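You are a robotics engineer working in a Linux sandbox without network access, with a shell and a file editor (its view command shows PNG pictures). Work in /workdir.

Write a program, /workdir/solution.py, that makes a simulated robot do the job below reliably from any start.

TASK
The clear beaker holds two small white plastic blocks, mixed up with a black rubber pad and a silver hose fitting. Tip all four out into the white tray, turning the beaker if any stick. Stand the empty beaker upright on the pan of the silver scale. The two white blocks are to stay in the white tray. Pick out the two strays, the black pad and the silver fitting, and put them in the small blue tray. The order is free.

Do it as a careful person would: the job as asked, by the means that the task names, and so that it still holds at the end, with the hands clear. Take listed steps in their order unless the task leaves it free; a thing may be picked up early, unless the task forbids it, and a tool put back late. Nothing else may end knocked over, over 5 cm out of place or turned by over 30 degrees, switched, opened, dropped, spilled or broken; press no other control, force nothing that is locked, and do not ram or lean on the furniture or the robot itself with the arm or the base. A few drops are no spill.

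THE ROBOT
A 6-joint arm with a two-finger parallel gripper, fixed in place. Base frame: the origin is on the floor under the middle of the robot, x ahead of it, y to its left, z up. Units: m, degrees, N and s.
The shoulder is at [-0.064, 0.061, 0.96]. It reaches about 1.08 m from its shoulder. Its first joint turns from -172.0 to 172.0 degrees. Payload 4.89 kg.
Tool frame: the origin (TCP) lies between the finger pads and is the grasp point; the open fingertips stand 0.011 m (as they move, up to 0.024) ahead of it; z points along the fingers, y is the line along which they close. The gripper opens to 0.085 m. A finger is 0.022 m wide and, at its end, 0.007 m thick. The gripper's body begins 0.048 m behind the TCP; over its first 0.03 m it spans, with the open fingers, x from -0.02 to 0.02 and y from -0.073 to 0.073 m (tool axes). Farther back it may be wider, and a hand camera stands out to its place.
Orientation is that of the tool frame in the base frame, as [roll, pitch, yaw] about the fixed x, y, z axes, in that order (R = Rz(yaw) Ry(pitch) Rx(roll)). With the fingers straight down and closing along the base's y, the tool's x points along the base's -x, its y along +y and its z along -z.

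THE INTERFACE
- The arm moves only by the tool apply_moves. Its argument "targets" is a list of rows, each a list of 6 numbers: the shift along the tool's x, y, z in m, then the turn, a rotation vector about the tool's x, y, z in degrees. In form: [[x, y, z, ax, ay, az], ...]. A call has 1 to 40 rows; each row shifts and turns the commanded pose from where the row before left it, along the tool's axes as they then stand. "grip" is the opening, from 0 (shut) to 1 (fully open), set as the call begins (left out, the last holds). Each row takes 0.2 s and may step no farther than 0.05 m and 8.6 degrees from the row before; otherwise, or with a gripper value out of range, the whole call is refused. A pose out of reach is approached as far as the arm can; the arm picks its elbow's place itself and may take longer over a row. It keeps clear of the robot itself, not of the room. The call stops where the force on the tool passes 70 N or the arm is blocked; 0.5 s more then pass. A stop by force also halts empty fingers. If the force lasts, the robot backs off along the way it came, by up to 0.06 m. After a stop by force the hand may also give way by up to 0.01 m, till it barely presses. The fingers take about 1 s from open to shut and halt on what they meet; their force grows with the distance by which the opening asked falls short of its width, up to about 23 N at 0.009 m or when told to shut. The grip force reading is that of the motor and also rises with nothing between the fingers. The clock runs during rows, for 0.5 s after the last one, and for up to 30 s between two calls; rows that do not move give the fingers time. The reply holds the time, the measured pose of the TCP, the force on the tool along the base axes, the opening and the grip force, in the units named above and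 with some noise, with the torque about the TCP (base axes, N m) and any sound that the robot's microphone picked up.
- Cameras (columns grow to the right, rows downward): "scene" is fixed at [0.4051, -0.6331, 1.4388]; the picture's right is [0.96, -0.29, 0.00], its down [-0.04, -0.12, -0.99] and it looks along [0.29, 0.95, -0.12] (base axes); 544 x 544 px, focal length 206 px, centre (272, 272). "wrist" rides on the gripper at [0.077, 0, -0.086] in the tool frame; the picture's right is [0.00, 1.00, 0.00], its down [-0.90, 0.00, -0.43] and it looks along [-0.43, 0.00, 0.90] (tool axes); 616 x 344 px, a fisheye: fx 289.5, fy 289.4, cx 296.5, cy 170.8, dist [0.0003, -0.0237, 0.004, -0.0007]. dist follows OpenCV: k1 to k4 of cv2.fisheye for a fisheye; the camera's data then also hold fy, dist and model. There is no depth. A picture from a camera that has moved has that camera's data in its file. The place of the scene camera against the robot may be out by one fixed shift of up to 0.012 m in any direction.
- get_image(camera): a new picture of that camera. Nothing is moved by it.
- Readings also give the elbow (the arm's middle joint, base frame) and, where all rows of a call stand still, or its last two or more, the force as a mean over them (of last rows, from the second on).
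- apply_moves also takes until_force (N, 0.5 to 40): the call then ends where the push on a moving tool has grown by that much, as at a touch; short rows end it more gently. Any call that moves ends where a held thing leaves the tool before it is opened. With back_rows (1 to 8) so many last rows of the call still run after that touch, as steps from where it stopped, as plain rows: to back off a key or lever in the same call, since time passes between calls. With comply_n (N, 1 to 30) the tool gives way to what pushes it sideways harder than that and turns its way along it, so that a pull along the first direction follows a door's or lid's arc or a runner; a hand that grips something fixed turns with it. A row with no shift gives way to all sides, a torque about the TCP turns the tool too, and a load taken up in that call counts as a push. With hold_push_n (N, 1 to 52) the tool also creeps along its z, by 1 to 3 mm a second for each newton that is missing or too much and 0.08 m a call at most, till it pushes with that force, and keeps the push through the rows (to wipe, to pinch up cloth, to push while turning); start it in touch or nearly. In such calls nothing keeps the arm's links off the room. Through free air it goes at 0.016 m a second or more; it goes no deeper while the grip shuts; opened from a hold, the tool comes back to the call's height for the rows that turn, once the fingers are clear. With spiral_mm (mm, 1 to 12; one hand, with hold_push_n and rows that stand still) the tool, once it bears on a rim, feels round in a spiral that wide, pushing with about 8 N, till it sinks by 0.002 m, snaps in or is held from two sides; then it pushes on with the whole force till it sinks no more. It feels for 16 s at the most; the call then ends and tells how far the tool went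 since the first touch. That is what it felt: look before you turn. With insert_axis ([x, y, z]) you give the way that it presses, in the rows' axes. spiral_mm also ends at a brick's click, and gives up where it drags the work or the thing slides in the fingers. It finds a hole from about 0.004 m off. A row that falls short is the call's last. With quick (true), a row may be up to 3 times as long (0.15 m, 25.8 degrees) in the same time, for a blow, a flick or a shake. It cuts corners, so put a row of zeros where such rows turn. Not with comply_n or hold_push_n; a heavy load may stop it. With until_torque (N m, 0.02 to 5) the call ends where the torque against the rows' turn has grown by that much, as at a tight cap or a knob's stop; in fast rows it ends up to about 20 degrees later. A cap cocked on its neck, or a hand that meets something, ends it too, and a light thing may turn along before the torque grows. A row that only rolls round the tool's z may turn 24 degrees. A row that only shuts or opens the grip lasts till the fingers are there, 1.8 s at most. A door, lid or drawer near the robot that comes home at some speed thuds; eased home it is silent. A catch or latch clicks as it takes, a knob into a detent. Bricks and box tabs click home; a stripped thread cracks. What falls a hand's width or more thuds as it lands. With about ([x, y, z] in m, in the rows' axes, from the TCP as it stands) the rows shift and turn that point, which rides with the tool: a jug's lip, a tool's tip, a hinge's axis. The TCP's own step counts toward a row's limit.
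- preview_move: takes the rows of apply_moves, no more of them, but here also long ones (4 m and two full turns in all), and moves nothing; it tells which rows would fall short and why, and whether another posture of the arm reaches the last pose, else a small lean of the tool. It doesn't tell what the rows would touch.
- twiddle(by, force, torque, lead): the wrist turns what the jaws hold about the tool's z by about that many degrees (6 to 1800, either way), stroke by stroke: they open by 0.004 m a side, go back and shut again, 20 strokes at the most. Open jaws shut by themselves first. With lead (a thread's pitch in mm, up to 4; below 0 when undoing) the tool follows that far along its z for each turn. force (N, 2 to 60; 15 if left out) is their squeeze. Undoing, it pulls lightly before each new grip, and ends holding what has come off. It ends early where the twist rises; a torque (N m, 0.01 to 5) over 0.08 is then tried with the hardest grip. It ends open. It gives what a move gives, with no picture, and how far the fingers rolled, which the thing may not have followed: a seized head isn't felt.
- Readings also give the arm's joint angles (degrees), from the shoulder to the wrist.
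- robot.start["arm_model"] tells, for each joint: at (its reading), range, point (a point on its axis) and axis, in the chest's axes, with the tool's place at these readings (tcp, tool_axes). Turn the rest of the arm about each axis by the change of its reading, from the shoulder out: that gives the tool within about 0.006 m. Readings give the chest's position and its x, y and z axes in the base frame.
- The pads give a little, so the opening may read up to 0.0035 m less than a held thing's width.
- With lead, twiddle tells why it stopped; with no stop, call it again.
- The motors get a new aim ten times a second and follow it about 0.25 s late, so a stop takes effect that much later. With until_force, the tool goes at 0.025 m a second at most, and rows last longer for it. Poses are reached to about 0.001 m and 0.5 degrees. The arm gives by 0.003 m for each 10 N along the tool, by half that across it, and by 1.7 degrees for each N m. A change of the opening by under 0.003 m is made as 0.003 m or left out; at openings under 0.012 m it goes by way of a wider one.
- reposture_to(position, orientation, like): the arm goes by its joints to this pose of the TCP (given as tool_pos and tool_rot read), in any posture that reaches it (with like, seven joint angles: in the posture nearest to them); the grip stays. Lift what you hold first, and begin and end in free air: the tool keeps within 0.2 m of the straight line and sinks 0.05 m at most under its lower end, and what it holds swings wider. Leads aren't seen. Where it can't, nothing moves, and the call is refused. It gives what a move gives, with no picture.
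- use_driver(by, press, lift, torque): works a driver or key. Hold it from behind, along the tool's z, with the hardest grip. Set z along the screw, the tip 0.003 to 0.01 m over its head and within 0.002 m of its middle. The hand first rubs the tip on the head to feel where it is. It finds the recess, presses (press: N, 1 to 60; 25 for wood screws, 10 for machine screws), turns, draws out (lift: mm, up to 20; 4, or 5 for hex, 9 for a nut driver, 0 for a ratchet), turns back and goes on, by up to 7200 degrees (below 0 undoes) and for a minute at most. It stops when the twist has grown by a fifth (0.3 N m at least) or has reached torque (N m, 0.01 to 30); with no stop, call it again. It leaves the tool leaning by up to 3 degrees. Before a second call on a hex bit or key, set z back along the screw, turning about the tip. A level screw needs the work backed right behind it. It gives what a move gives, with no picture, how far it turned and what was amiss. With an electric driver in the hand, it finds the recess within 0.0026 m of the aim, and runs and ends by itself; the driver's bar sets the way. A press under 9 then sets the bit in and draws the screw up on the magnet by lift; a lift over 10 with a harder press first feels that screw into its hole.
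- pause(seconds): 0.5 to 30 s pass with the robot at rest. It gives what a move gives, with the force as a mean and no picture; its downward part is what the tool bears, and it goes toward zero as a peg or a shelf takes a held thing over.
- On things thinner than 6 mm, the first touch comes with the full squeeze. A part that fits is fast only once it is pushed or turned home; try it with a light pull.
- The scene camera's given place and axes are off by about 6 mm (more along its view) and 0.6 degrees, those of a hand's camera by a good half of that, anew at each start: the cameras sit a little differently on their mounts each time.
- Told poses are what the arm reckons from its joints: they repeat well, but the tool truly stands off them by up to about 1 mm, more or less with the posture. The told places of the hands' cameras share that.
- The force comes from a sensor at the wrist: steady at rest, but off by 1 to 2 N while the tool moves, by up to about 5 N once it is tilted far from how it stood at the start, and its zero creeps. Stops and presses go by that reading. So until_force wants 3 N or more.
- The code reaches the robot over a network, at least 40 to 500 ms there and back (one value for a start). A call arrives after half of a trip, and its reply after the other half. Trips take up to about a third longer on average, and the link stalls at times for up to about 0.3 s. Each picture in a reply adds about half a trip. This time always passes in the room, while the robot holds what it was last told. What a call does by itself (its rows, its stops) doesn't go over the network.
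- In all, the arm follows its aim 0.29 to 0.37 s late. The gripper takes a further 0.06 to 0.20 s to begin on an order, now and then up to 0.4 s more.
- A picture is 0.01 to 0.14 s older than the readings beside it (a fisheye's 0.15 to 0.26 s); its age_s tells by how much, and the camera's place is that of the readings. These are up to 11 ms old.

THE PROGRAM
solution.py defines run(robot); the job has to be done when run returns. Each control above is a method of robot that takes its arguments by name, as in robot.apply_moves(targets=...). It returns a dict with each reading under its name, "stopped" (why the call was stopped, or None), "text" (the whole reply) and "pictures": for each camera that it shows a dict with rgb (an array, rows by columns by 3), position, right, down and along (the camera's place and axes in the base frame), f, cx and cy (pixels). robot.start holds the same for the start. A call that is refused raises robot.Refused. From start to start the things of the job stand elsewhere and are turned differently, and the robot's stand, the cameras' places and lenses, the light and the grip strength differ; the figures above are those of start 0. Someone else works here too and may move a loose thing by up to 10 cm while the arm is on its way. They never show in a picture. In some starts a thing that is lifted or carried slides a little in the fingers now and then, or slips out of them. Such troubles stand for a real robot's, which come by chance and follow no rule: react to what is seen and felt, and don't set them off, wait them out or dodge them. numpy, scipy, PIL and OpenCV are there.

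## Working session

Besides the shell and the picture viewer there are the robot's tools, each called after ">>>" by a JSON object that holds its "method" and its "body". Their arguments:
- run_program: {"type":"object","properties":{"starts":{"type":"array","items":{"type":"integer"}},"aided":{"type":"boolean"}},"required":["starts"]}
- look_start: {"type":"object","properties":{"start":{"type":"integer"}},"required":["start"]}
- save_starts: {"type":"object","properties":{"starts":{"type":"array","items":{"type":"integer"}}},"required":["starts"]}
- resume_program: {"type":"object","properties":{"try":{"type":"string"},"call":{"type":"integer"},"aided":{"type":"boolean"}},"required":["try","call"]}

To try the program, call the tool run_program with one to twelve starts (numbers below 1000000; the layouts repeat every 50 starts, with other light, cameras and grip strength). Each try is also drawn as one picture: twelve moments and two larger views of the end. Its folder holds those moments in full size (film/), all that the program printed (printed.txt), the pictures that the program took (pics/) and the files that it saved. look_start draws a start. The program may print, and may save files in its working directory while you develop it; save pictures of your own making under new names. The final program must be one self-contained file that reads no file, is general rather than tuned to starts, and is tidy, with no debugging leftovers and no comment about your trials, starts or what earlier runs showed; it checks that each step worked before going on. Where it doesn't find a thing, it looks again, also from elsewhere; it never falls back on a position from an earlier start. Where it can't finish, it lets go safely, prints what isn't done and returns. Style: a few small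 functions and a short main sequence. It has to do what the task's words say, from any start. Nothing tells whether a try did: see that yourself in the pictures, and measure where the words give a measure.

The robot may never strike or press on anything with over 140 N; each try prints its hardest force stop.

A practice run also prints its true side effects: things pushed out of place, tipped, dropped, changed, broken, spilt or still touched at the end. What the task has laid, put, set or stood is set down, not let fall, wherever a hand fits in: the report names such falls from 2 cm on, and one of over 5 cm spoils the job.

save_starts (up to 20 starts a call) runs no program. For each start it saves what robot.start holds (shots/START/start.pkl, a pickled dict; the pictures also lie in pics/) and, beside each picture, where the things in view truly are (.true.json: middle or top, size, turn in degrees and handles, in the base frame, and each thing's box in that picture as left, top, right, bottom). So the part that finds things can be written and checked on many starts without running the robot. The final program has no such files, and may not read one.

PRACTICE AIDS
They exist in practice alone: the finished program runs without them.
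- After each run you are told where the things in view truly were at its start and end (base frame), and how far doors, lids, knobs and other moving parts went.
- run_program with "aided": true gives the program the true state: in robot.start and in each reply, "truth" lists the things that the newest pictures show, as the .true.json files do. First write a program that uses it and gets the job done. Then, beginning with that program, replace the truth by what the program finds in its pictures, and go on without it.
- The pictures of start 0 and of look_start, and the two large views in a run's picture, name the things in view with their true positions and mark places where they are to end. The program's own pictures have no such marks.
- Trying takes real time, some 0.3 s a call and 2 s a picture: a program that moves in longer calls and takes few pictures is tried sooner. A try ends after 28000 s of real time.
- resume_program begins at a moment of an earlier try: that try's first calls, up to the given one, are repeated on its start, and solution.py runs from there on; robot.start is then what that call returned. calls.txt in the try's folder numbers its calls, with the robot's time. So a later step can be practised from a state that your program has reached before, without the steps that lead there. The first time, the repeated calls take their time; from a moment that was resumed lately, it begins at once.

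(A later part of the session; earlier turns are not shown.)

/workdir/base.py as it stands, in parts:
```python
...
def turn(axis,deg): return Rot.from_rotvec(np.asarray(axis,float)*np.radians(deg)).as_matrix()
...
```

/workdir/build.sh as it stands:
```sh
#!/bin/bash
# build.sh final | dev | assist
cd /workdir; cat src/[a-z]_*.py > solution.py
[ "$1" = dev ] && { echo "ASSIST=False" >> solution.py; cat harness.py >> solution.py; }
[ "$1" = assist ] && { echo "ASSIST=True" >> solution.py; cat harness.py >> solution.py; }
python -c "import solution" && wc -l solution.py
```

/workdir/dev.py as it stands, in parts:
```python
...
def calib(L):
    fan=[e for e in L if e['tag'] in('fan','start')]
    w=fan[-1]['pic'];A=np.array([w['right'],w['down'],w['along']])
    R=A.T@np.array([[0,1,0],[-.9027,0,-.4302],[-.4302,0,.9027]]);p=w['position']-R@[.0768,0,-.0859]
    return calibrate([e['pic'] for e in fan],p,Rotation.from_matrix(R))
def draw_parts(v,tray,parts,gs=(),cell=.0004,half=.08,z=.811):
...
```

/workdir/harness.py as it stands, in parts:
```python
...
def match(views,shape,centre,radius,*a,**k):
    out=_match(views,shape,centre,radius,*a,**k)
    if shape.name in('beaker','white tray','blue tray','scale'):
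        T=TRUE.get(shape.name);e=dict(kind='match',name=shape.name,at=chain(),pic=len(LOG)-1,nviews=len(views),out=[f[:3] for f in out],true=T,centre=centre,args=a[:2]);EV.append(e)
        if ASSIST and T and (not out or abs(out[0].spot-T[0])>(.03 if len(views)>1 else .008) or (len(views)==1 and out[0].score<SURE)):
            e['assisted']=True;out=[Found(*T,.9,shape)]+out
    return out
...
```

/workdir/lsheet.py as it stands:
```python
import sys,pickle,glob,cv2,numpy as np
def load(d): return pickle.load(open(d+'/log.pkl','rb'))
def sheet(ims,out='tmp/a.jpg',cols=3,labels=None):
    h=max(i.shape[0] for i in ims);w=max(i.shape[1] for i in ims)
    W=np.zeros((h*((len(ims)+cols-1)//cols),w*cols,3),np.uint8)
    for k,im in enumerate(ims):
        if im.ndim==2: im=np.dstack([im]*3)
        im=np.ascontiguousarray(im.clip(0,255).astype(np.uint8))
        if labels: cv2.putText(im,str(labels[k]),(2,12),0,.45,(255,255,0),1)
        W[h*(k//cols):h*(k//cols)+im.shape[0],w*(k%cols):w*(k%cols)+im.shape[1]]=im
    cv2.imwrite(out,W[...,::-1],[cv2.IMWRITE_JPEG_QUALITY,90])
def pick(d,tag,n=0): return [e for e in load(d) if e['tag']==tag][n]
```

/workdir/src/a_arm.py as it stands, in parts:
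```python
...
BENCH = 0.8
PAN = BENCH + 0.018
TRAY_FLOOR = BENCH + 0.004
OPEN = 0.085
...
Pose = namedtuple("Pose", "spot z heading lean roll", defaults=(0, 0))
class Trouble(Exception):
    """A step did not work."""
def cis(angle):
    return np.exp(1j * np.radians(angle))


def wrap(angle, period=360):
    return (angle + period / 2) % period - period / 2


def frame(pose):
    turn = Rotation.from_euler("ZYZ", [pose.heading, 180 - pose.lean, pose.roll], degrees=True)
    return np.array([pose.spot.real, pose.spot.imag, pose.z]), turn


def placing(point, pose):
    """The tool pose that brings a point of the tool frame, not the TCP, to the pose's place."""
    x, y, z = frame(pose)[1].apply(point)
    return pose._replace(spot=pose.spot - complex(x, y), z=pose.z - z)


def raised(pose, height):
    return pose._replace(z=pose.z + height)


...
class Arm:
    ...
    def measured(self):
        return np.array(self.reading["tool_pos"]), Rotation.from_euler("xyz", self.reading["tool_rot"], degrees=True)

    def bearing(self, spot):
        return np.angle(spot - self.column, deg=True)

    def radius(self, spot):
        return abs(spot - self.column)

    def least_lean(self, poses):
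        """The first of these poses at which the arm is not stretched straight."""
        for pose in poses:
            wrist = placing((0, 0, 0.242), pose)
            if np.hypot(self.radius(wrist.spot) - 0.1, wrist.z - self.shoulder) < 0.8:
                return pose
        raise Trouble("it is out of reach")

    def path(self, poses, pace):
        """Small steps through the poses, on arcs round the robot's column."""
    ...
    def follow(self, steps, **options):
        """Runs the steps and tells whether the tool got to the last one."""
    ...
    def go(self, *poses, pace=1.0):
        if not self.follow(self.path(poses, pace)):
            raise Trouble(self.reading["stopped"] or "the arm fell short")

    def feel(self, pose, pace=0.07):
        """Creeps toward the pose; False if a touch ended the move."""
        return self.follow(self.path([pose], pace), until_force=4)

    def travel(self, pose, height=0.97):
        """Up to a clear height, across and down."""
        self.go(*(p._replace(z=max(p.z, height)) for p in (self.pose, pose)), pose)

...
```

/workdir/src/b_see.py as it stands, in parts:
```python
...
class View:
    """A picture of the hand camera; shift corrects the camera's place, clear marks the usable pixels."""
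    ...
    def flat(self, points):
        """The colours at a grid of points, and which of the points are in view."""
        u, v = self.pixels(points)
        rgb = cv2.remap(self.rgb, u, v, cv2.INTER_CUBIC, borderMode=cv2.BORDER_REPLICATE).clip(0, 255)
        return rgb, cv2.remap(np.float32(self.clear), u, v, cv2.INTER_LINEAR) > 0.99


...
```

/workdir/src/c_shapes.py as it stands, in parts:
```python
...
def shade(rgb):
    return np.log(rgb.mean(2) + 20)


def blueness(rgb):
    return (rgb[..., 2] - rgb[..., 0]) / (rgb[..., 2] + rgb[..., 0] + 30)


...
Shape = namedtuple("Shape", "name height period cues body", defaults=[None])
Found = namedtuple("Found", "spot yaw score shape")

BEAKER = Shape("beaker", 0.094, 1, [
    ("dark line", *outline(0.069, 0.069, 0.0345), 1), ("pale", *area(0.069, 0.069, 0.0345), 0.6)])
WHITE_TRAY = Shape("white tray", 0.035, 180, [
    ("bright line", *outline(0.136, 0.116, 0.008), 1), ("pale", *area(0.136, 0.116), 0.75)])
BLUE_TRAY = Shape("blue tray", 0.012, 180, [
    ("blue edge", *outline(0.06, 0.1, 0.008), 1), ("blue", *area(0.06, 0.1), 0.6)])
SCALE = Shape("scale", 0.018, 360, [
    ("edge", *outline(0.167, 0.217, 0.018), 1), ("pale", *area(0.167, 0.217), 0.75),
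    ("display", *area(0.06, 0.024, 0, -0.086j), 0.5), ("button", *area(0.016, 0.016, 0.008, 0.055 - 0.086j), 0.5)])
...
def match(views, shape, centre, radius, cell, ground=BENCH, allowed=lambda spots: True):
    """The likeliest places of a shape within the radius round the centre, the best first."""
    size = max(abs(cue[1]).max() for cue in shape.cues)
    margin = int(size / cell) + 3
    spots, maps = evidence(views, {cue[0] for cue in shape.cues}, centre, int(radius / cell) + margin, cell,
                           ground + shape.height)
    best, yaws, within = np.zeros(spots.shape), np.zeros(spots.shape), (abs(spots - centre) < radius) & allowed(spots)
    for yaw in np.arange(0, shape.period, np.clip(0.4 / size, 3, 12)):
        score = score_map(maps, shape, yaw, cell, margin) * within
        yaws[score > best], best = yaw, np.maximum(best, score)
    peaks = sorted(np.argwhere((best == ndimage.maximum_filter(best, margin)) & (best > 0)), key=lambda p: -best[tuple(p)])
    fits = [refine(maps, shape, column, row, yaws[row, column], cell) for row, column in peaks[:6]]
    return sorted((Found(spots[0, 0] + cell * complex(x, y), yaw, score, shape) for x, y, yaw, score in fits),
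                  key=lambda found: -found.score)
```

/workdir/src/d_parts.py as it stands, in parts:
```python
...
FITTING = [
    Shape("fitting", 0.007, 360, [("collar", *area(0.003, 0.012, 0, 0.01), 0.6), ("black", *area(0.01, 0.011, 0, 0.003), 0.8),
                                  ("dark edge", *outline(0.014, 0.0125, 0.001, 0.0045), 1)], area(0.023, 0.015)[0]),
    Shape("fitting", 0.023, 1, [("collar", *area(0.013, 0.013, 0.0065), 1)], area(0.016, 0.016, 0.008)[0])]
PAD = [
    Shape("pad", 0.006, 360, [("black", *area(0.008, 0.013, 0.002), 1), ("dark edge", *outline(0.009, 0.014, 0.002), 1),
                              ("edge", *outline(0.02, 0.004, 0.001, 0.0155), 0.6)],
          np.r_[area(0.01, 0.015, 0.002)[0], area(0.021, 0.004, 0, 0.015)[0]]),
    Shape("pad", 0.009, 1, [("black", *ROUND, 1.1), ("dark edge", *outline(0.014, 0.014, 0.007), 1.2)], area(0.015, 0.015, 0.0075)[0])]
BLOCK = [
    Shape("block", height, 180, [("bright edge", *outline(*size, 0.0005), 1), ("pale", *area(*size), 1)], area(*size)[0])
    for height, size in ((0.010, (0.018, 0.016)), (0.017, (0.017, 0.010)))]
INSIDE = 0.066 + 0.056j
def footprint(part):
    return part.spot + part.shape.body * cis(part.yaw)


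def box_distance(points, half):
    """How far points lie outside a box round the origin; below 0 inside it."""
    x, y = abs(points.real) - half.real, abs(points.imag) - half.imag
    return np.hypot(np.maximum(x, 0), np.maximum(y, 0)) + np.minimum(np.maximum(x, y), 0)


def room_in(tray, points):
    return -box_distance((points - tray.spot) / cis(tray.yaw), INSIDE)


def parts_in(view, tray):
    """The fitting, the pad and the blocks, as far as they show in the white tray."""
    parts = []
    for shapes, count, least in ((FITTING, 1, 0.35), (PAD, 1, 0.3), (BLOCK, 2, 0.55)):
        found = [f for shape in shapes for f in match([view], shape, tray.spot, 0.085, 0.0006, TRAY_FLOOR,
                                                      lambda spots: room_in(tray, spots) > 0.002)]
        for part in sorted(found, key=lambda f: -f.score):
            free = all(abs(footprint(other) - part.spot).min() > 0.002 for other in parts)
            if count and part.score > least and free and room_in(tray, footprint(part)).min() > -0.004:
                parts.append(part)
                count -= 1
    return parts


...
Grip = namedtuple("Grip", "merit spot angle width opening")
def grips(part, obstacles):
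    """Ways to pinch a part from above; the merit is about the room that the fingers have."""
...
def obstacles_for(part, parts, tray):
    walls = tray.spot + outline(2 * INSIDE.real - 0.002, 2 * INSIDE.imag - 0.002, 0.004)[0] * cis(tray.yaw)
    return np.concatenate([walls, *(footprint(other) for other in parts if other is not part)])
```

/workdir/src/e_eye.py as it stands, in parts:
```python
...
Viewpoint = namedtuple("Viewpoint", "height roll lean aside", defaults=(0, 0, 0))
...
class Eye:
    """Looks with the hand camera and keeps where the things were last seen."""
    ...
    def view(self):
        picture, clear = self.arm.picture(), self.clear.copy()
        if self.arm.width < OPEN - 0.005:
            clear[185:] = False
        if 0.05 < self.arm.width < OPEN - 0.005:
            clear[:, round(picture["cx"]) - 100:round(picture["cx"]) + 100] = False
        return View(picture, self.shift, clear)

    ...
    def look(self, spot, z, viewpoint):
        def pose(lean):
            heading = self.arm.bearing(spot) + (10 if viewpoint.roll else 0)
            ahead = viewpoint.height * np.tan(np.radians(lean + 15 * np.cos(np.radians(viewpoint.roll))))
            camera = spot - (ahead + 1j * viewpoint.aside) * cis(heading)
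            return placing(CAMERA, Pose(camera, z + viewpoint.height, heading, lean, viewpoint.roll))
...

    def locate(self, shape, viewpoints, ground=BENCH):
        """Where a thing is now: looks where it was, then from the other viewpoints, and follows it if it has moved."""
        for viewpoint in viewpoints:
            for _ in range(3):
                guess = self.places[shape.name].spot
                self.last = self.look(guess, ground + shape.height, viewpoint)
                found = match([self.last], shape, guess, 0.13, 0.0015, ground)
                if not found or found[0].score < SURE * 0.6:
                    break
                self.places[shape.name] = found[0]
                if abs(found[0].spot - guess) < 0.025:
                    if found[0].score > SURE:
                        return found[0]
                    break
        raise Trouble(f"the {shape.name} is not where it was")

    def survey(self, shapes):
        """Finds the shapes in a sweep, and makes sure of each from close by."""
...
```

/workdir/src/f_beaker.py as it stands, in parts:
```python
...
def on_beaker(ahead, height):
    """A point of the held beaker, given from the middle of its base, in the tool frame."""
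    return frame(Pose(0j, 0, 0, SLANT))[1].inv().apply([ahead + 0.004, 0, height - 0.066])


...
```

```bash
cd /workdir && cat > ev.py <<'E'
from dev import *
def events(d): return pickle.load(open(d+'/ev.pkl','rb'))
def F(x):
    sh=[s for s in FITTING+PAD+BLOCK+[BEAKER,WHITE_TRAY,BLUE_TRAY,SCALE] if s.name==x[4] and s.height==x[5]][0]
    return Found(*x[1:4],sh)
def isa(x,k): return isinstance(x,(list,tuple)) and len(x) and isinstance(x[0],str) and x[0]==k
def story(d,full=False):
    E=events(d);L=load(d);print('==',d)
    for e in E:
        k=e['kind']
        if k=='move':
            if e['stopped'] or full and e['opt']: print(f"   #{e['n']} t{e['t']:.0f} {e['at']} {e['opt']} z{e['tool_pos'][2]:.4f} w{e['width']*1000:.1f} f{np.array(e['ft_force'])} {(e['stopped'] or '')[:60]}")
        elif k=='match':
            T=e['true'];o=e['out']
            if full or e.get('assisted'): print(f"   match {e['name']} pic{e['pic']} {'ASSIST' if e.get('assisted') else ''}",[(round(float(x[2]),2),round(abs(x[0]-T[0])*1000) if T else None) for x in o[:2]])
        elif k=='parts_in':
            print(f"  parts pic{e['pic']}",' '.join(f"{x[4]}{x[5]*1000:.0f}:{x[3]:.2f}" for x in e.get('out',[])))
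        elif k!='calibrate':
            g=[f"merit{x[1]*1000:.1f} w{x[4]*1000:.0f} o{x[5]*1000:.0f}" for x in e['args'] if isa(x,'Grip')]
            print(' ',k,*g,e.get('out'))
def trays(d,which=None):
    E=events(d);L=load(d);cal=[e for e in E if e['kind']=='calibrate'][0]['out'];ims=[];lab=[]
    for i,e in enumerate(E):
        if e['kind']=='parts_in':
            nxt=[x for x in E[i+1:] if x['kind'] in('pick','drag_free','parts_in')][:1]
            gs=[Grip(*x[1:]) for n in nxt for x in n['args'] if isa(x,'Grip')]
            tray=F([x for x in e['args'] if isa(x,'Found')][0])
            ims.append(draw_parts(View(L[e['pic']]['pic'],*cal),tray,[F(x) for x in e['out']],gs,cell=.0005))
            lab.append(f"{d.split('start')[-1]} p{e['pic']} "+(f"{nxt[0]['kind']} {nxt[0].get('out')}"[:22] if nxt and nxt[0]['kind']!='parts_in' else ''))
    return ims[:which],lab[:which]
if __name__=='__main__':
    ims=[];lab=[]
    for d in sys.argv[2:]:
        story(d,'f' in sys.argv[1])
        if 'p' in sys.argv[1]:
            a,b=trays(d);ims+=a;lab+=b
    if ims: sheet(ims,'tmp/a.jpg',5,lab)
E
python ev.py fp runs/007_start0 runs/007_start20 | cut -c1-190 | head -150
```

```text
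== runs/007_start0
   #1 t1 survey/sweep/grip {'grip': 1.0} z1.1968 w85.1 f[0.  0.1 0. ] 
   match blue tray pic6  [(0.96, 9), (0.45, 1582)]
   match blue tray pic7  [(0.97, 2)]
   match scale pic7  [(0.77, 6), (0.68, 422)]
   match scale pic8  [(0.75, 6)]
   match white tray pic8  [(0.63, 4), (0.29, 1387)]
   match white tray pic9  [(0.93, 2), (0.23, 125)]
   match beaker pic9  [(0.76, 2), (0.42, 1290)]
   match beaker pic10  [(0.83, 2), (0.26, 107)]
  take_beaker None
   #35 t83 empty_beaker/take_beaker/grip {'grip': 1.0} z1.1072 w85.1 f[ 0.7 -0.1  0.1] 
   match beaker pic11  [(0.85, 0), (0.26, 95)]
   #40 t93 empty_beaker/take_beaker/feel/follow {'until_force': 4} z0.8649 w85.1 f[-0.7 -1.2 -0.9] 
   #41 t95 empty_beaker/take_beaker/grip {'grip': 0.0} z0.8650 w70.1 f[-0.7 -1.3 -1.1] 
  pour None
   match white tray pic12  [(0.86, 2), (0.21, 127)]
   match scale pic13  [(0.66, 6)]
  stand_beaker None
   #56 t152 empty_beaker/stand_beaker/feel/follow {'until_force': 4} z0.8868 w68.0 f[-1.3 -1.1 -0.9] stopped in row 22: the force on the tool changed by as much 
   #57 t153 empty_beaker/stand_beaker/grip {'grip': 1.0} z0.8869 w85.1 f[-0.7 -1.1 -0.9] 
   match beaker pic14  [(0.85, 1), (0.17, 116)]
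   #62 t160 sort_strays/grip {'grip': 1.0} z0.9860 w85.1 f[-0.1 -0.1 -0.8] 
   match white tray pic15  [(0.84, 0), (0.23, 115)]
  parts pic15 fitting7:0.78 pad6:0.95 block17:0.96 block17:0.94
  pick merit5.5 w14 o23 True
   #68 t183 sort_strays/pick/grip {'grip': 0.27058823529411835} z0.8790 w22.4 f[ 0.  -0.4  0.1] 
   #70 t188 sort_strays/pick/feel/follow {'until_force': 4} z0.8292 w22.7 f[0.2 0.  0. ] 
   #71 t189 sort_strays/pick/grip {'grip': 0.0} z0.8293 w14.1 f[ 0.  -0.1  0.2] 
  deliver None
   match blue tray pic16  [(0.91, 2)]
   #78 t208 sort_strays/deliver/feel/follow {'until_force': 4} z0.8353 w14.1 f[ 0.  -0.5 -0.4] stopped in row 14: the force on the tool changed by as much 
   #79 t209 sort_strays/deliver/grip {'grip': 0.3070588235294117} z0.8355 w25.9 f[ 0.2 -0.7 -0.6] 
   #81 t213 sort_strays/deliver/grip {'grip': 1.0} z0.8828 w85.1 f[ 0.4 -0.2 -1. ] 
   match blue tray pic17  [(0.98, 0)]
   #85 t217 sort_strays/grip {'grip': 1.0} z0.9052 w85.1 f[ 0.1 -0.1 -0.2] 
   match white tray pic18  [(0.84, 1), (0.23, 115)]
  parts pic18 fitting7:0.77 block17:0.96 block17:0.94
  drag_free None
   #90 t234 sort_strays/drag_free/grip {'grip': 0.0} z0.8801 w0.0 f[ 0.   0.2 -0.2] 
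   #92 t238 sort_strays/drag_free/feel/follow {'until_force': 4} z0.8416 w0.0 f[0.2 0.  0.9] stopped in row 12: the force on the tool changed by as much 
   #93 t242 sort_strays/drag_free/follow {'hold_push_n': 3} z0.8416 w0.0 f[1.6 0.7 2.8] 
   #95 t245 sort_strays/grip {'grip': 1.0} z0.8901 w84.8 f[ 0.5 -0.1 -0.8] 
   match white tray pic19  [(0.85, 0), (0.22, 126)]
  parts pic19 fitting7:0.80 block17:0.96 block17:0.94
  drag_free None
   #100 t266 sort_strays/drag_free/grip {'grip': 0.0} z0.8804 w0.0 f[ 0.5 -0.5  0.2] 
   #102 t270 sort_strays/drag_free/feel/follow {'until_force': 4} z0.8416 w0.0 f[ 0.3 -0.6  0.8] stopped in row 12: the force on the tool changed by as much 
   #103 t273 sort_strays/drag_free/follow {'hold_push_n': 3} z0.8416 w0.0 f[-1.4 -1.4  3.4] 
   #105 t277 sort_strays/grip {'grip': 1.0} z0.8901 w84.8 f[ 0.5 -0.7 -0.5] 
   match white tray pic20  [(0.85, 1), (0.22, 126)]
  parts pic20 fitting7:0.76 block17:0.96 block17:0.92
  drag_free None
   #110 t298 sort_strays/drag_free/grip {'grip': 0.0} z0.8806 w0.0 f[ 0.4 -0.7 -0.3] 
   #112 t302 sort_strays/drag_free/feel/follow {'until_force': 4} z0.8416 w0.0 f[ 0.4 -0.2  1.2] stopped in row 13: the force on the tool changed by as much 
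   #113 t306 sort_strays/drag_free/follow {'hold_push_n': 3} z0.8413 w0.0 f[2.4 0.2 4.7] 
   #115 t309 sort_strays/grip {'grip': 1.0} z0.8904 w84.8 f[ 0.  -0.4 -1.2] 
   match white tray pic21  [(0.84, 0), (0.23, 115)]
  parts pic21 fitting7:0.78 block17:0.96 block17:0.93
  drag_free None
   #120 t330 sort_strays/drag_free/grip {'grip': 0.0} z0.8801 w0.0 f[ 0.2 -0.6 -0.3] 
   #122 t334 sort_strays/drag_free/feel/follow {'until_force': 4} z0.8415 w0.0 f[0.4 0.  0.2] stopped in row 12: the force on the tool changed by as much 
   #123 t337 sort_strays/drag_free/follow {'hold_push_n': 3} z0.8414 w0.0 f[-0.7 -1.   2.9] 
   #125 t341 sort_strays/grip {'grip': 1.0} z0.8902 w85.1 f[ 0.2 -0.2 -0.9] 
   match white tray pic22  [(0.84, 0), (0.23, 115)]
  parts pic22 fitting7:0.78 block17:0.96 block17:0.94
  drag_free None
   #130 t361 sort_strays/drag_free/grip {'grip': 0.0} z0.8815 w0.0 f[ 0.   0.  -0.3] 
   #132 t365 sort_strays/drag_free/feel/follow {'until_force': 4} z0.8415 w0.0 f[0.5 0.  0.8] stopped in row 13: the force on the tool changed by as much 
   #133 t369 sort_strays/drag_free/follow {'hold_push_n': 3} z0.8414 w0.0 f[1.6 1.  3.9] 
   #135 t372 sort_strays/grip {'grip': 1.0} z0.8903 w85.1 f[ 0.1  0.  -0.6] 
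   match white tray pic23  [(0.85, 1), (0.22, 126)]
  parts pic23 fitting7:0.80 block17:0.96 block17:0.94
  drag_free None
   #140 t392 sort_strays/drag_free/grip {'grip': 0.0} z0.8806 w0.0 f[ 0.3  0.3 -0.3] 
   #142 t396 sort_strays/drag_free/feel/follow {'until_force': 4} z0.8414 w0.0 f[0.  0.  0.5] stopped in row 12: the force on the tool changed by as much 
   #143 t400 sort_strays/drag_free/follow {'hold_push_n': 3} z0.8416 w0.0 f[-1.1 -0.7  2.9] 
   #145 t403 sort_strays/grip {'grip': 1.0} z0.8898 w85.1 f[ 0.3  0.1 -1.2] 
   match white tray pic24  [(0.82, 1), (0.23, 115)]
  parts pic24 fitting7:0.66 block17:0.96 block17:0.91
  pick merit1.1 w14 o18 False
   #150 t423 sort_strays/pick/grip {'grip': 0.2117647058823532} z0.8787 w17.9 f[ 0.1 -0.2  0. ] 
   #152 t428 sort_strays/pick/feel/follow {'until_force': 4} z0.8401 w17.9 f[ 0.2 -0.3  0.5] stopped in row 13: the force on the tool changed by as much 
== runs/007_start20
   #1 t1 survey/sweep/grip {'grip': 1.0} z1.1429 w85.1 f[0.1 0.  0.2] 
   match blue tray pic6  [(0.91, 3), (0.37, 1595)]
   match blue tray pic7  [(0.97, 2)]
   match scale pic7  [(0.71, 3), (0.66, 440)]
   match scale pic8  [(0.77, 3)]
   match white tray pic8  [(0.48, 4), (0.29, 1340)]
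   match white tray pic9  [(0.95, 2), (0.31, 114)]
   match beaker pic9  [(0.57, 2), (0.41, 1205)]
   match beaker pic10  [(0.81, 2), (0.19, 121)]
  take_beaker None
   #35 t82 empty_beaker/take_beaker/grip {'grip': 1.0} z1.1063 w85.1 f[-0.1  0.1  0.3] 
   match beaker pic11  [(0.87, 1), (0.21, 68)]
   #40 t92 empty_beaker/take_beaker/feel/follow {'until_force': 4} z0.8657 w85.1 f[-0.7  2.1 -2.4] 
   #41 t94 empty_beaker/take_beaker/grip {'grip': 0.0} z0.8660 w69.7 f[-0.8  2.2 -1.7] 
  pour None
   match white tray pic12  [(0.76, 3), (0.3, 113)]
   match scale pic13  [(0.65, 3)]
  stand_beaker None
   #56 t155 empty_beaker/stand_beaker/feel/follow {'until_force': 4} z0.8842 w69.7 f[-0.7  2.5 -0.7] stopped in row 22: the force on the tool changed by as much 
   #57 t157 empty_beaker/stand_beaker/grip {'grip': 1.0} z0.8829 w84.8 f[-0.7  2.7 -1.1] 
   match beaker pic14  [(0.89, 1), (0.23, 89)]
   #62 t163 sort_strays/grip {'grip': 1.0} z0.9857 w84.8 f[-0.4  0.   0.5] 
   match white tray pic15  [(0.89, 1), (0.35, 115)]
  parts pic15 fitting7:0.56 pad6:0.94 block17:0.97 block10:0.97
  pick merit2.2 w30 o39 True
   #68 t188 sort_strays/pick/grip {'grip': 0.45294117647058935} z0.8788 w39.2 f[-0.5  0.   0.2] 
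   #70 t192 sort_strays/pick/feel/follow {'until_force': 4} z0.8285 w39.2 f[ 0.  -0.1  0.4] 
   #71 t194 sort_strays/pick/grip {'grip': 0.0} z0.8284 w30.8 f[-0.2  0.1  0.6] 
  deliver None
   match blue tray pic16  [(0.98, 0), (0.0, 116)]
   #78 t213 sort_strays/deliver/feel/follow {'until_force': 4} z0.8324 w30.8 f[-0.9  1.5 -0.7] 
   #79 t214 sort_strays/deliver/grip {'grip': 0.5035294117647059} z0.8326 w43.2 f[-0.8  1.7 -0.4] 
   #81 t217 sort_strays/deliver/grip {'grip': 1.0} z0.8781 w85.1 f[-0.5  1.6 -1. ] 
   match blue tray pic17  [(0.98, 0), (0.0, 117)]
   #85 t221 sort_strays/grip {'grip': 1.0} z0.9052 w85.1 f[-0.4  1.4 -0.4] 
   match white tray pic18  [(0.88, 1), (0.35, 115)]
  parts pic18 fitting7:0.55 pad6:0.31 block17:0.96 block10:0.96
  drag_free None
   #91 t242 sort_strays/drag_free/grip {'grip': 0.0} z0.8811 w0.0 f[-0.4  0.2 -0.1] 
   #93 t246 sort_strays/drag_free/feel/follow {'until_force': 4} z0.8419 w0.0 f[-0.5  0.6  1.2] stopped in row 12: the force on the tool changed by as much 
   #94 t249 sort_strays/drag_free/follow {'hold_push_n': 3} z0.8417 w0.0 f[-0.2 -0.8  3. ] 
   #96 t253 sort_strays/grip {'grip': 1.0} z0.8911 w84.8 f[-0.3  0.  -0.2] 
   match white tray pic19  [(0.89, 1), (0.33, 115)]
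  parts pic19 fitting7:0.88 block10:0.97 block17:0.96
  pick merit3.9 w14 o23 True
   #103 t280 sort_strays/pick/grip {'grip': 0.27058823529411874} z0.8782 w23.2 f[-0.5  0.   0.4] 
   #105 t285 sort_strays/pick/feel/follow {'until_force': 4} z0.8293 w23.2 f[-0.5  0.1  0.6] 
   #106 t286 sort_strays/pick/grip {'grip': 0.0} z0.8294 w14.0 f[-0.3  0.   0.5] 
  deliver None
   match blue tray pic20  [(0.98, 0)]
   #113 t304 sort_strays/deliver/feel/follow {'until_force': 4} z0.8336 w14.0 f[0.6 1.4 2.4] 
   #114 t305 sort_strays/deliver/grip {'grip': 0.3058823529411765} z0.8320 w26.5 f[-0.3  1.3 -0.3] 
   #116 t308 sort_strays/deliver/grip {'grip': 1.0} z0.8786 w85.1 f[-0.4  1.8 -0.7] 
   match blue tray pic21  [(0.98, 0)]
   #120 t312 sort_strays/grip {'grip': 1.0} z0.9048 w85.1 f[-0.3  1.4 -0.5] 
   match white tray pic22  [(0.88, 1), (0.36, 115)]
  parts pic22 block17:0.97 block10:0.97
```

View /workdir/tmp/a.jpg

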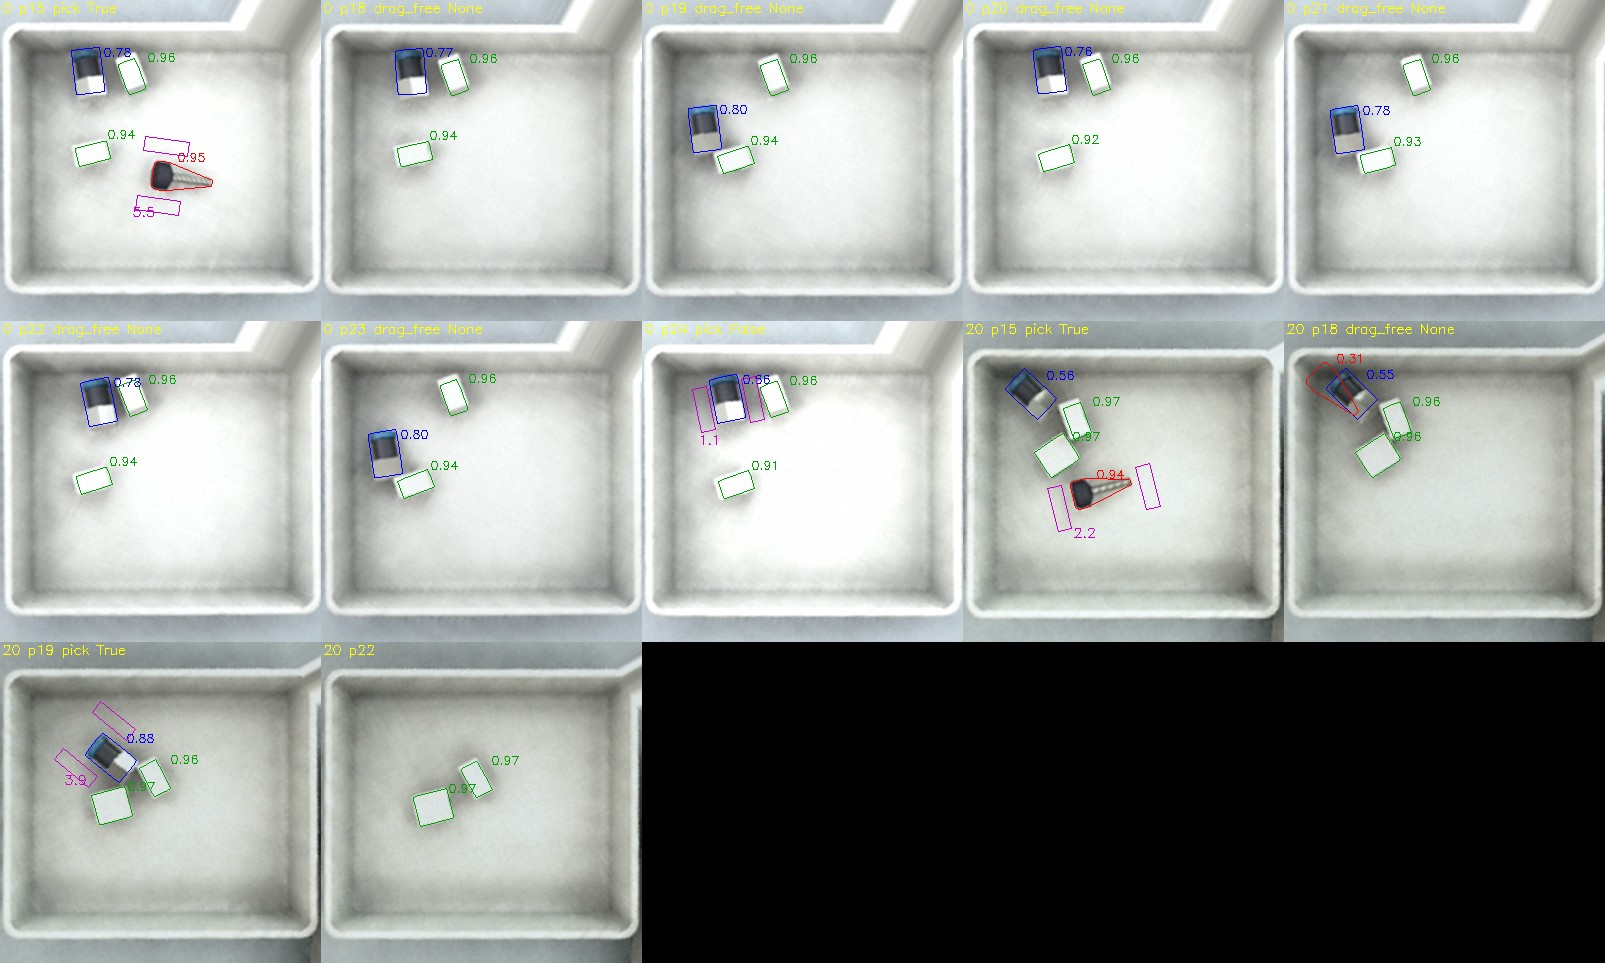

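```bash
cd /workdir && cat > t_hand.py <<'E'
from dev import *
def slide(view,position,turn):
    slides=np.arange(-.02,.0201,.0005)
    ring=.0335*cis(np.linspace(135,225,25))
    pts=np.array([[on_beaker(p.real,-s)+[0,-p.imag,0] for p in ring] for s in slides])
    rgb,_=view.flat(position+turn.apply(pts.reshape(-1,3)).reshape(pts.shape))
    L=shade(rgb)
    dip=np.median(np.minimum(L[:-8],L[8:])-L[4:-4],1)
    return slides[4+dip.argmax()],dip.max()
for s in (0,2,3,4,13,16,20,22):
    L=load(f'runs/006_start{s}');sh,clear=calib(L);o=f'{s}'
    for e in L:
        if e['tag'] in('lift','tray_held','pour100','pour135','tray_after','scale_held','scale_low'):
            a,b=slide(View(e['pic'],sh,clear),e['p'],Rotation.from_matrix(e['R']));o+=f" | {a*1000:.1f} {b:.2f}"
    print(o)
E
python t_hand.py
```

```text
0 | -1.5 1.37 | -2.0 1.26 | -2.5 1.01 | -2.5 0.35 | -2.5 1.36 | -2.0 0.93 | -1.0 1.28
2 | -2.5 1.38 | -2.0 1.01 | -2.5 1.12 | -2.5 0.12 | -3.0 1.24 | -3.5 0.83 | -3.0 1.08
3 | -2.0 1.33 | -2.0 0.99 | -2.5 0.91 | -3.5 0.28 | -2.0 1.21 | -3.5 0.89 | -3.0 1.14
4 | -2.0 0.89 | -2.5 0.77 | -2.5 0.76 | -3.0 0.35 | -2.0 0.74 | -2.5 0.66 | -2.0 0.92
13 | -1.5 0.95 | -3.0 0.92 | -2.5 1.01 | -2.5 0.42 | -3.5 0.72 | -3.0 0.76 | -3.5 0.73
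16 | 17.5 0.00 | 12.5 0.00 | 7.0 0.00 | -17.0 -0.01 | -0.5 0.01 | 16.5 0.00 | -8.0 -0.00 | -6.0 -0.00
20 | -1.5 1.43 | -2.0 1.22 | -2.0 1.07 | -15.0 -0.01 | -2.0 1.05 | -1.5 1.28 | -2.0 1.28
22 | -0.5 1.24 | -0.5 1.08 | -0.5 0.88 | -4.5 0.06 | -4.0 0.04 | -1.0 1.08 | -0.5 1.38
```

```bash
cd /workdir && python -c "
from lsheet import *
L=load('runs/007_start20');M=load('runs/007_start0')
P=[L[12],L[13],L[16],L[17],L[21],M[17]]
sheet([e['pic']['rgb'] for e in P],'tmp/a.jpg',3,[e['tag'][-40:] for e in P])"
```

```text
(no output)
```

View /workdir/tmp/a.jpg

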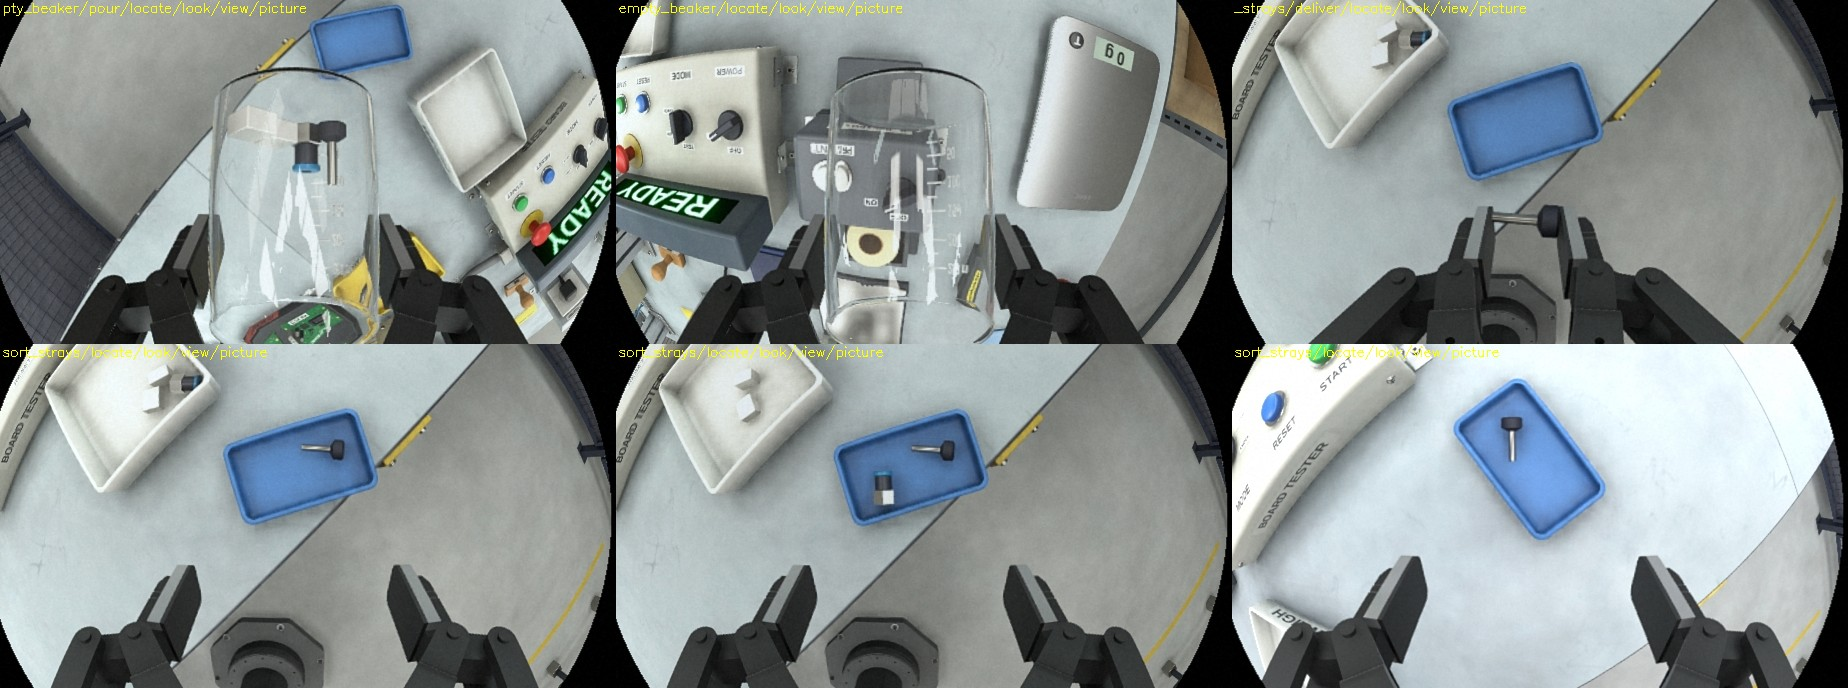

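```bash
cd /workdir && python - <<'E'
s=open('src/e_eye.py').read()
s=s.replace("lean + 15 * np.cos","lean + 18 * np.cos")
s=s.replace("camera = spot - (ahead + 1j * viewpoint.aside) * cis(heading)","camera = spot + (1j * viewpoint.aside - ahead) * cis(heading)")
open('src/e_eye.py','w').write(s)
E
cat > src/f_beaker.py <<'E'


# ---------------------------------------------------------------- the beaker

SLANT = 55  # the tool's lean while it holds the beaker upright
OVER_BEAKER = [Viewpoint(0.16), Viewpoint(0.25), Viewpoint(0.25, aside=0.1)]


def on_beaker(point, height):
    """A point of the held beaker in the tool frame; it is given from the middle of the base, x away from the hand."""
    return frame(Pose(0j, 0, 0, SLANT))[1].inv().apply([point.real + 0.004, point.imag, height - 0.066])


def beaker_at(arm, spot, z):
    """The pose that holds the beaker upright there, turned aside as far as the elbow needs."""
    for heading in arm.bearing(spot) - np.arange(15, 101, 5):
        if arm.radius(spot - 0.248 * cis(heading)) > 0.335:
            break
    return placing(on_beaker(0, 0), Pose(spot, z, heading, SLANT))


def past_beaker(arm, spot):
    """Viewpoints that show a spot beside the held beaker, the nearer one first."""
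    side = np.sign(arm.bearing(arm.pose.spot) - arm.bearing(spot)) or 1
    return [Viewpoint(0.3, aside=0.22 * side), Viewpoint(0.3, aside=-0.22 * side)]


def slide_in_hand(arm, eye):
    """Makes sure that the dark edge of the beaker's base shows where it should."""
    view, (position, turn) = eye.view(), arm.measured()
    heights = np.arange(-0.007, 0.0111, 0.0005)
    arcs = [turn.apply([on_beaker(point, z) for point in 0.0335 * cis(np.linspace(135, 225, 25))]) for z in heights]
    light = shade(view.flat(position + np.array(arcs))[0])
    depth = np.percentile(np.minimum(light[:-8], light[8:]) - light[4:-4], 65, axis=1).max()
    if depth < 0.3:
        raise Trouble("the beaker has slid in the fingers")
    return float(depth)


def take_beaker(arm, eye):
    arm.grip(OPEN)
    beaker = eye.locate(BEAKER, OVER_BEAKER)
    hold = beaker_at(arm, beaker.spot, beaker.ground)
    before = placing((0, 0, 0.05), hold)
    arm.go(Pose(beaker.spot - 0.05 * cis(hold.heading), beaker.ground + 0.135, hold.heading, 30), before)
    if not arm.feel(hold, 0.12):
        arm.go(before)
        raise Trouble("a finger touched something beside the beaker")
    arm.grip(0)
    if not 0.06 < arm.width < 0.076:
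        raise Trouble("the fingers missed the beaker")
    arm.go(raised(hold, 0.085), pace=0.5)
    slide_in_hand(arm, eye)


def stand_beaker(arm, eye, spot, ground):
    """Lowers the beaker till it touches, however it has slid in the fingers, and lets go."""
    down = beaker_at(arm, spot, ground)
    arm.travel(raised(down, 0.06), 1.03 if abs(arm.pose.spot - spot) > 0.1 else 0)
    if arm.feel(raised(down, -0.028), 0.08):
        raise Trouble("the beaker did not touch down")
    arm.grip(OPEN)
    eye.places["beaker"] = eye.places["beaker"]._replace(spot=spot, ground=ground)
    back = placing((0, 0, 0.06), arm.pose)
    arm.go(back, raised(back, 0.08)._replace(lean=30))


def pour(arm, eye, steepest):
    """Tips the beaker over its far lip, with the lip as low in the white tray as the rim allows."""
    if arm.width > 0.08:
        take_beaker(arm, eye)
    spot = eye.locate(WHITE_TRAY, past_beaker(arm, eye.places["white tray"].spot)).spot
    heading = arm.bearing(spot) - 105

    def tipped(tilt, lift=0.0):
        z = max(0.063 + 0.095 * cis(tilt).real, 0.018, 0.018 + 0.0018 * (tilt - 120))
        lip = spot + np.interp(tilt, [105, 135], [-0.005, -0.02]) * cis(heading)
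        return placing(on_beaker(0.035, 0.095), Pose(lip, BENCH + z + lift, heading, SLANT - tilt))
    arm.travel(tipped(SLANT, 0.035), 1.0)
    slide_in_hand(arm, eye)
    arm.go(*map(tipped, (70, 85, 100)), pace=0.6)
    arm.go(*map(tipped, range(105, steepest + 1, 5)), pace=0.06)
    arm.go(tipped(steepest, 0.03), tipped(105, 0.06), tipped(80, 0.05), tipped(SLANT, 0.07))


def weigh(arm, eye):
    if arm.width > 0.08:
        take_beaker(arm, eye)
    scale = eye.locate(SCALE, past_beaker(arm, eye.places["scale"].spot))
    pan = scale.spot + 0.017j * cis(scale.yaw)
    stand_beaker(arm, eye, pan, PAN)
    if abs(eye.locate(BEAKER, OVER_BEAKER).spot - pan) > 0.03:
        raise Trouble("the beaker is off the middle of the pan")
E
cat > src/g_strays.py <<'E'


# ---------------------------------------------------------------- the strays

TIP = 0.0235  # how far the nearly shut fingertips stand ahead of the TCP
OVERHEAD = [Viewpoint(0.18, 180, 20), Viewpoint(0.24, 180, 25), Viewpoint(0.32)]
OVER_BLUE = [Viewpoint(0.2, 180, 20), Viewpoint(0.28, 180, 20)]


def pointing_down(arm, eye, spot, angle, height):
    """The fingertips at a height over the spot, closing along the angle, the camera toward the bench's free front."""
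    heading = arm.bearing(spot)
    away = heading + np.clip(wrap(eye.places["scale"].yaw + 90 - heading), -60, 60)
    roll = heading - away + wrap(away - angle - 90, 180)
    return arm.least_lean(placing((0, 0, TIP), Pose(spot, height, heading, lean, roll)) for lean in range(0, 31, 3))


def lower(arm, pose, opening):
    """Brings the fingers down from above; tells how much too early they touched."""
    arm.travel(raised(pose, 0.05), 0.93)
    arm.grip(opening)
    arm.go(raised(pose, 0.034), pace=0.5)
    arm.feel(pose)
    return arm.pose.z - pose.z


def pick(arm, eye, grip, floor):
    low = pointing_down(arm, eye, grip.spot, grip.angle, floor + 0.0015)
    if lower(arm, low, grip.opening) > 0.004:
        raise Trouble("the fingers did not get down beside a stray")
    arm.grip(0)
    if not max(0.006, grip.width - 0.007) < arm.width < grip.width + 0.002:
        arm.grip(arm.width + 0.006)
        raise Trouble("the fingers did not close on a stray alone")
    arm.go(raised(low, 0.05), pace=0.4)


def drag_free(arm, eye, part, parts, tray):
    """Lays the shut fingertips on a part that has no room round it, and slides it to free floor."""
    way = best_slide(part, obstacles_for(part, parts, tray), tray)
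    spot, limit = (part.spot - tray.spot) / cis(tray.yaw), INSIDE - (0.011 + 0.014j)
    spot = complex(np.clip(spot.real, -limit.real, limit.real), np.clip(spot.imag, -limit.imag, limit.imag))
    if lower(arm, pointing_down(arm, eye, tray.spot + spot * cis(tray.yaw), tray.yaw, TRAY_FLOOR + 0.003), 0) > 0:
        arm.follow(arm.path([arm.pose._replace(spot=arm.pose.spot + way)], 0.06), hold_push_n=3)
    arm.go(raised(arm.pose, 0.05))


def count_in_blue(view, tray):
    """The area of the blue tray's floor that is covered by something."""
    spots = tray.spot + np.add.outer(np.arange(-0.044, 0.0441, 0.001) * 1j, np.arange(-0.024, 0.0241, 0.001)) * cis(tray.yaw)
    rgb = view.flat(np.dstack([spots.real, spots.imag, np.full(spots.shape, TRAY_FLOOR + 0.005)]))[0]
    covered = (blueness(rgb) < 0.6 * np.median(blueness(rgb))) | (rgb[..., 2] < 0.45 * np.median(rgb[..., 2]))
    return ndimage.binary_opening(covered).sum() * 1e-6


def deliver(arm, eye, slot):
    tray = eye.locate(BLUE_TRAY, OVER_BLUE)
    covered = count_in_blue(eye.last, tray)
    along = 1j * cis(tray.yaw)
    spot = tray.spot + slot * along * np.sign((along / cis(arm.bearing(tray.spot))).real)

    def pose(lean):
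        z = TRAY_FLOOR + 0.0015 + (cis(-lean) * (0.0085 + 0.011j)).real
        return placing((0, 0, TIP - 0.0085), Pose(spot, z, arm.bearing(spot) + 10, lean, 180))
    low = arm.least_lean(map(pose, range(20, 56, 5)))
    arm.go(raised(low, 0.035))
    arm.feel(low)
    arm.grip(arm.width + 0.012)
    arm.go(placing((0, 0, 0.05), arm.pose), pace=0.5)
    arm.grip(OPEN)
    tray = eye.locate(BLUE_TRAY, OVER_BLUE)
    if count_in_blue(eye.last, tray) < covered + 60e-6:
        raise Trouble("a stray did not arrive in the blue tray")


def sort_strays(arm, eye):
    left, stuck = {"pad", "fitting"}, False
    for _ in range(10):
        arm.grip(OPEN)
        tray = eye.locate(WHITE_TRAY, OVERHEAD)
        parts = parts_in(eye.last, tray)
        choices = [(grip, part) for part in parts if part.shape.name in left
                   for grip in grips(part, obstacles_for(part, parts, tray))]
        if not choices:
            break
        grip, part = max(choices, key=lambda choice: choice[0].merit)
        try:
            if stuck or grip.merit < 0.0015:
                stuck = False
                drag_free(arm, eye, part, parts, tray)
            else:
                pick(arm, eye, grip, TRAY_FLOOR)
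                deliver(arm, eye, 0.02 if len(left) == 2 else -0.02)
                left.remove(part.shape.name)
        except Trouble as trouble:
            print(trouble)
            stuck = True
            arm.go(raised(arm.pose, 0.06))
            eye.view()
    if left:
        raise Trouble(f"left: {left}")
E
cat > src/h_main.py <<'E'


def let_go(arm, eye):
    if 0.05 < arm.width < 0.08:
        beaker = eye.places["beaker"]
        arm.go(raised(arm.pose, 0.03))
        stand_beaker(arm, eye, beaker.spot, beaker.ground)
    arm.go(raised(arm.pose, 0.08))
    arm.grip(OPEN)


def persist(step, arm, eye, *args):
    for tries_left in (2, 1, 0):
        try:
            return step(arm, eye, *args)
        except Trouble as trouble:
            print(trouble)
            let_go(arm, eye)
            if not tries_left:
                raise


def run(robot):
    arm = Arm(robot)
    eye = Eye(arm)
    try:
        eye.survey([BLUE_TRAY, SCALE, WHITE_TRAY, BEAKER])
        persist(pour, arm, eye, 135)
        persist(weigh, arm, eye)
        sort_strays(arm, eye)
    except Trouble as trouble:
        print("Not done:", trouble)
    arm.go(raised(arm.pose, 0.1))
E
cat >> src/d_parts.py <<'E'


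def best_slide(part, obstacles, tray):
    """The shift that leaves most room for the fingers, rather along the part's axis and clear of the others."""
    def room(way, half):
        return box_distance((obstacles - part.spot - way) / cis(part.yaw), half).min()

    def worth(way):
        rolling = abs((way / abs(way) / cis(part.yaw)).imag) if part.shape.period > 1 else 0
        scraping = min(0, *(room(share * way, 0.011 + 0.007j) for share in (0.3, 0.6)))
        outside = min(0, room_in(tray, footprint(part) + way).min() - 0.006)
        return min(room(way, 0.012 + 0.019j), 0.007) + 0.4 * scraping + 5 * outside - 0.005 * rolling - 0.04 * abs(way)
    return max(np.outer([0.015, 0.025, 0.035, 0.05], cis(part.yaw + np.arange(0, 360, 15))).ravel(), key=worth)
E
python - <<'E'
s=open('/workdir/src/c_shapes.py').read()
s=s.replace('"spot yaw score shape")','"spot yaw score shape ground", defaults=[BENCH])').replace("yaw, score, shape) for","yaw, score, shape, ground) for")
open('/workdir/src/c_shapes.py','w').write(s)
s=open('/workdir/src/e_eye.py').read()
s=s.replace("def locate(self, shape, viewpoints, ground=BENCH):","def locate(self, shape, viewpoints):").replace("guess = self.places[shape.name].spot","guess, ground = self.places[shape.name].spot, self.places[shape.name].ground")
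open('/workdir/src/e_eye.py','w').write(s)
s=open('/workdir/src/d_parts.py').read()
s=s.replace("(PAD, 1, 0.3)","(PAD, 1, 0.4)")
open('/workdir/src/d_parts.py','w').write(s)
s=open('/workdir/harness.py').read()
s=s.replace("Found(*T,.9,shape)","Found(*T,.9,shape,a[1] if len(a)>1 else BENCH)")
open('/workdir/harness.py','w').write(s)
E
./build.sh assist
```

```text
789 solution.py
```

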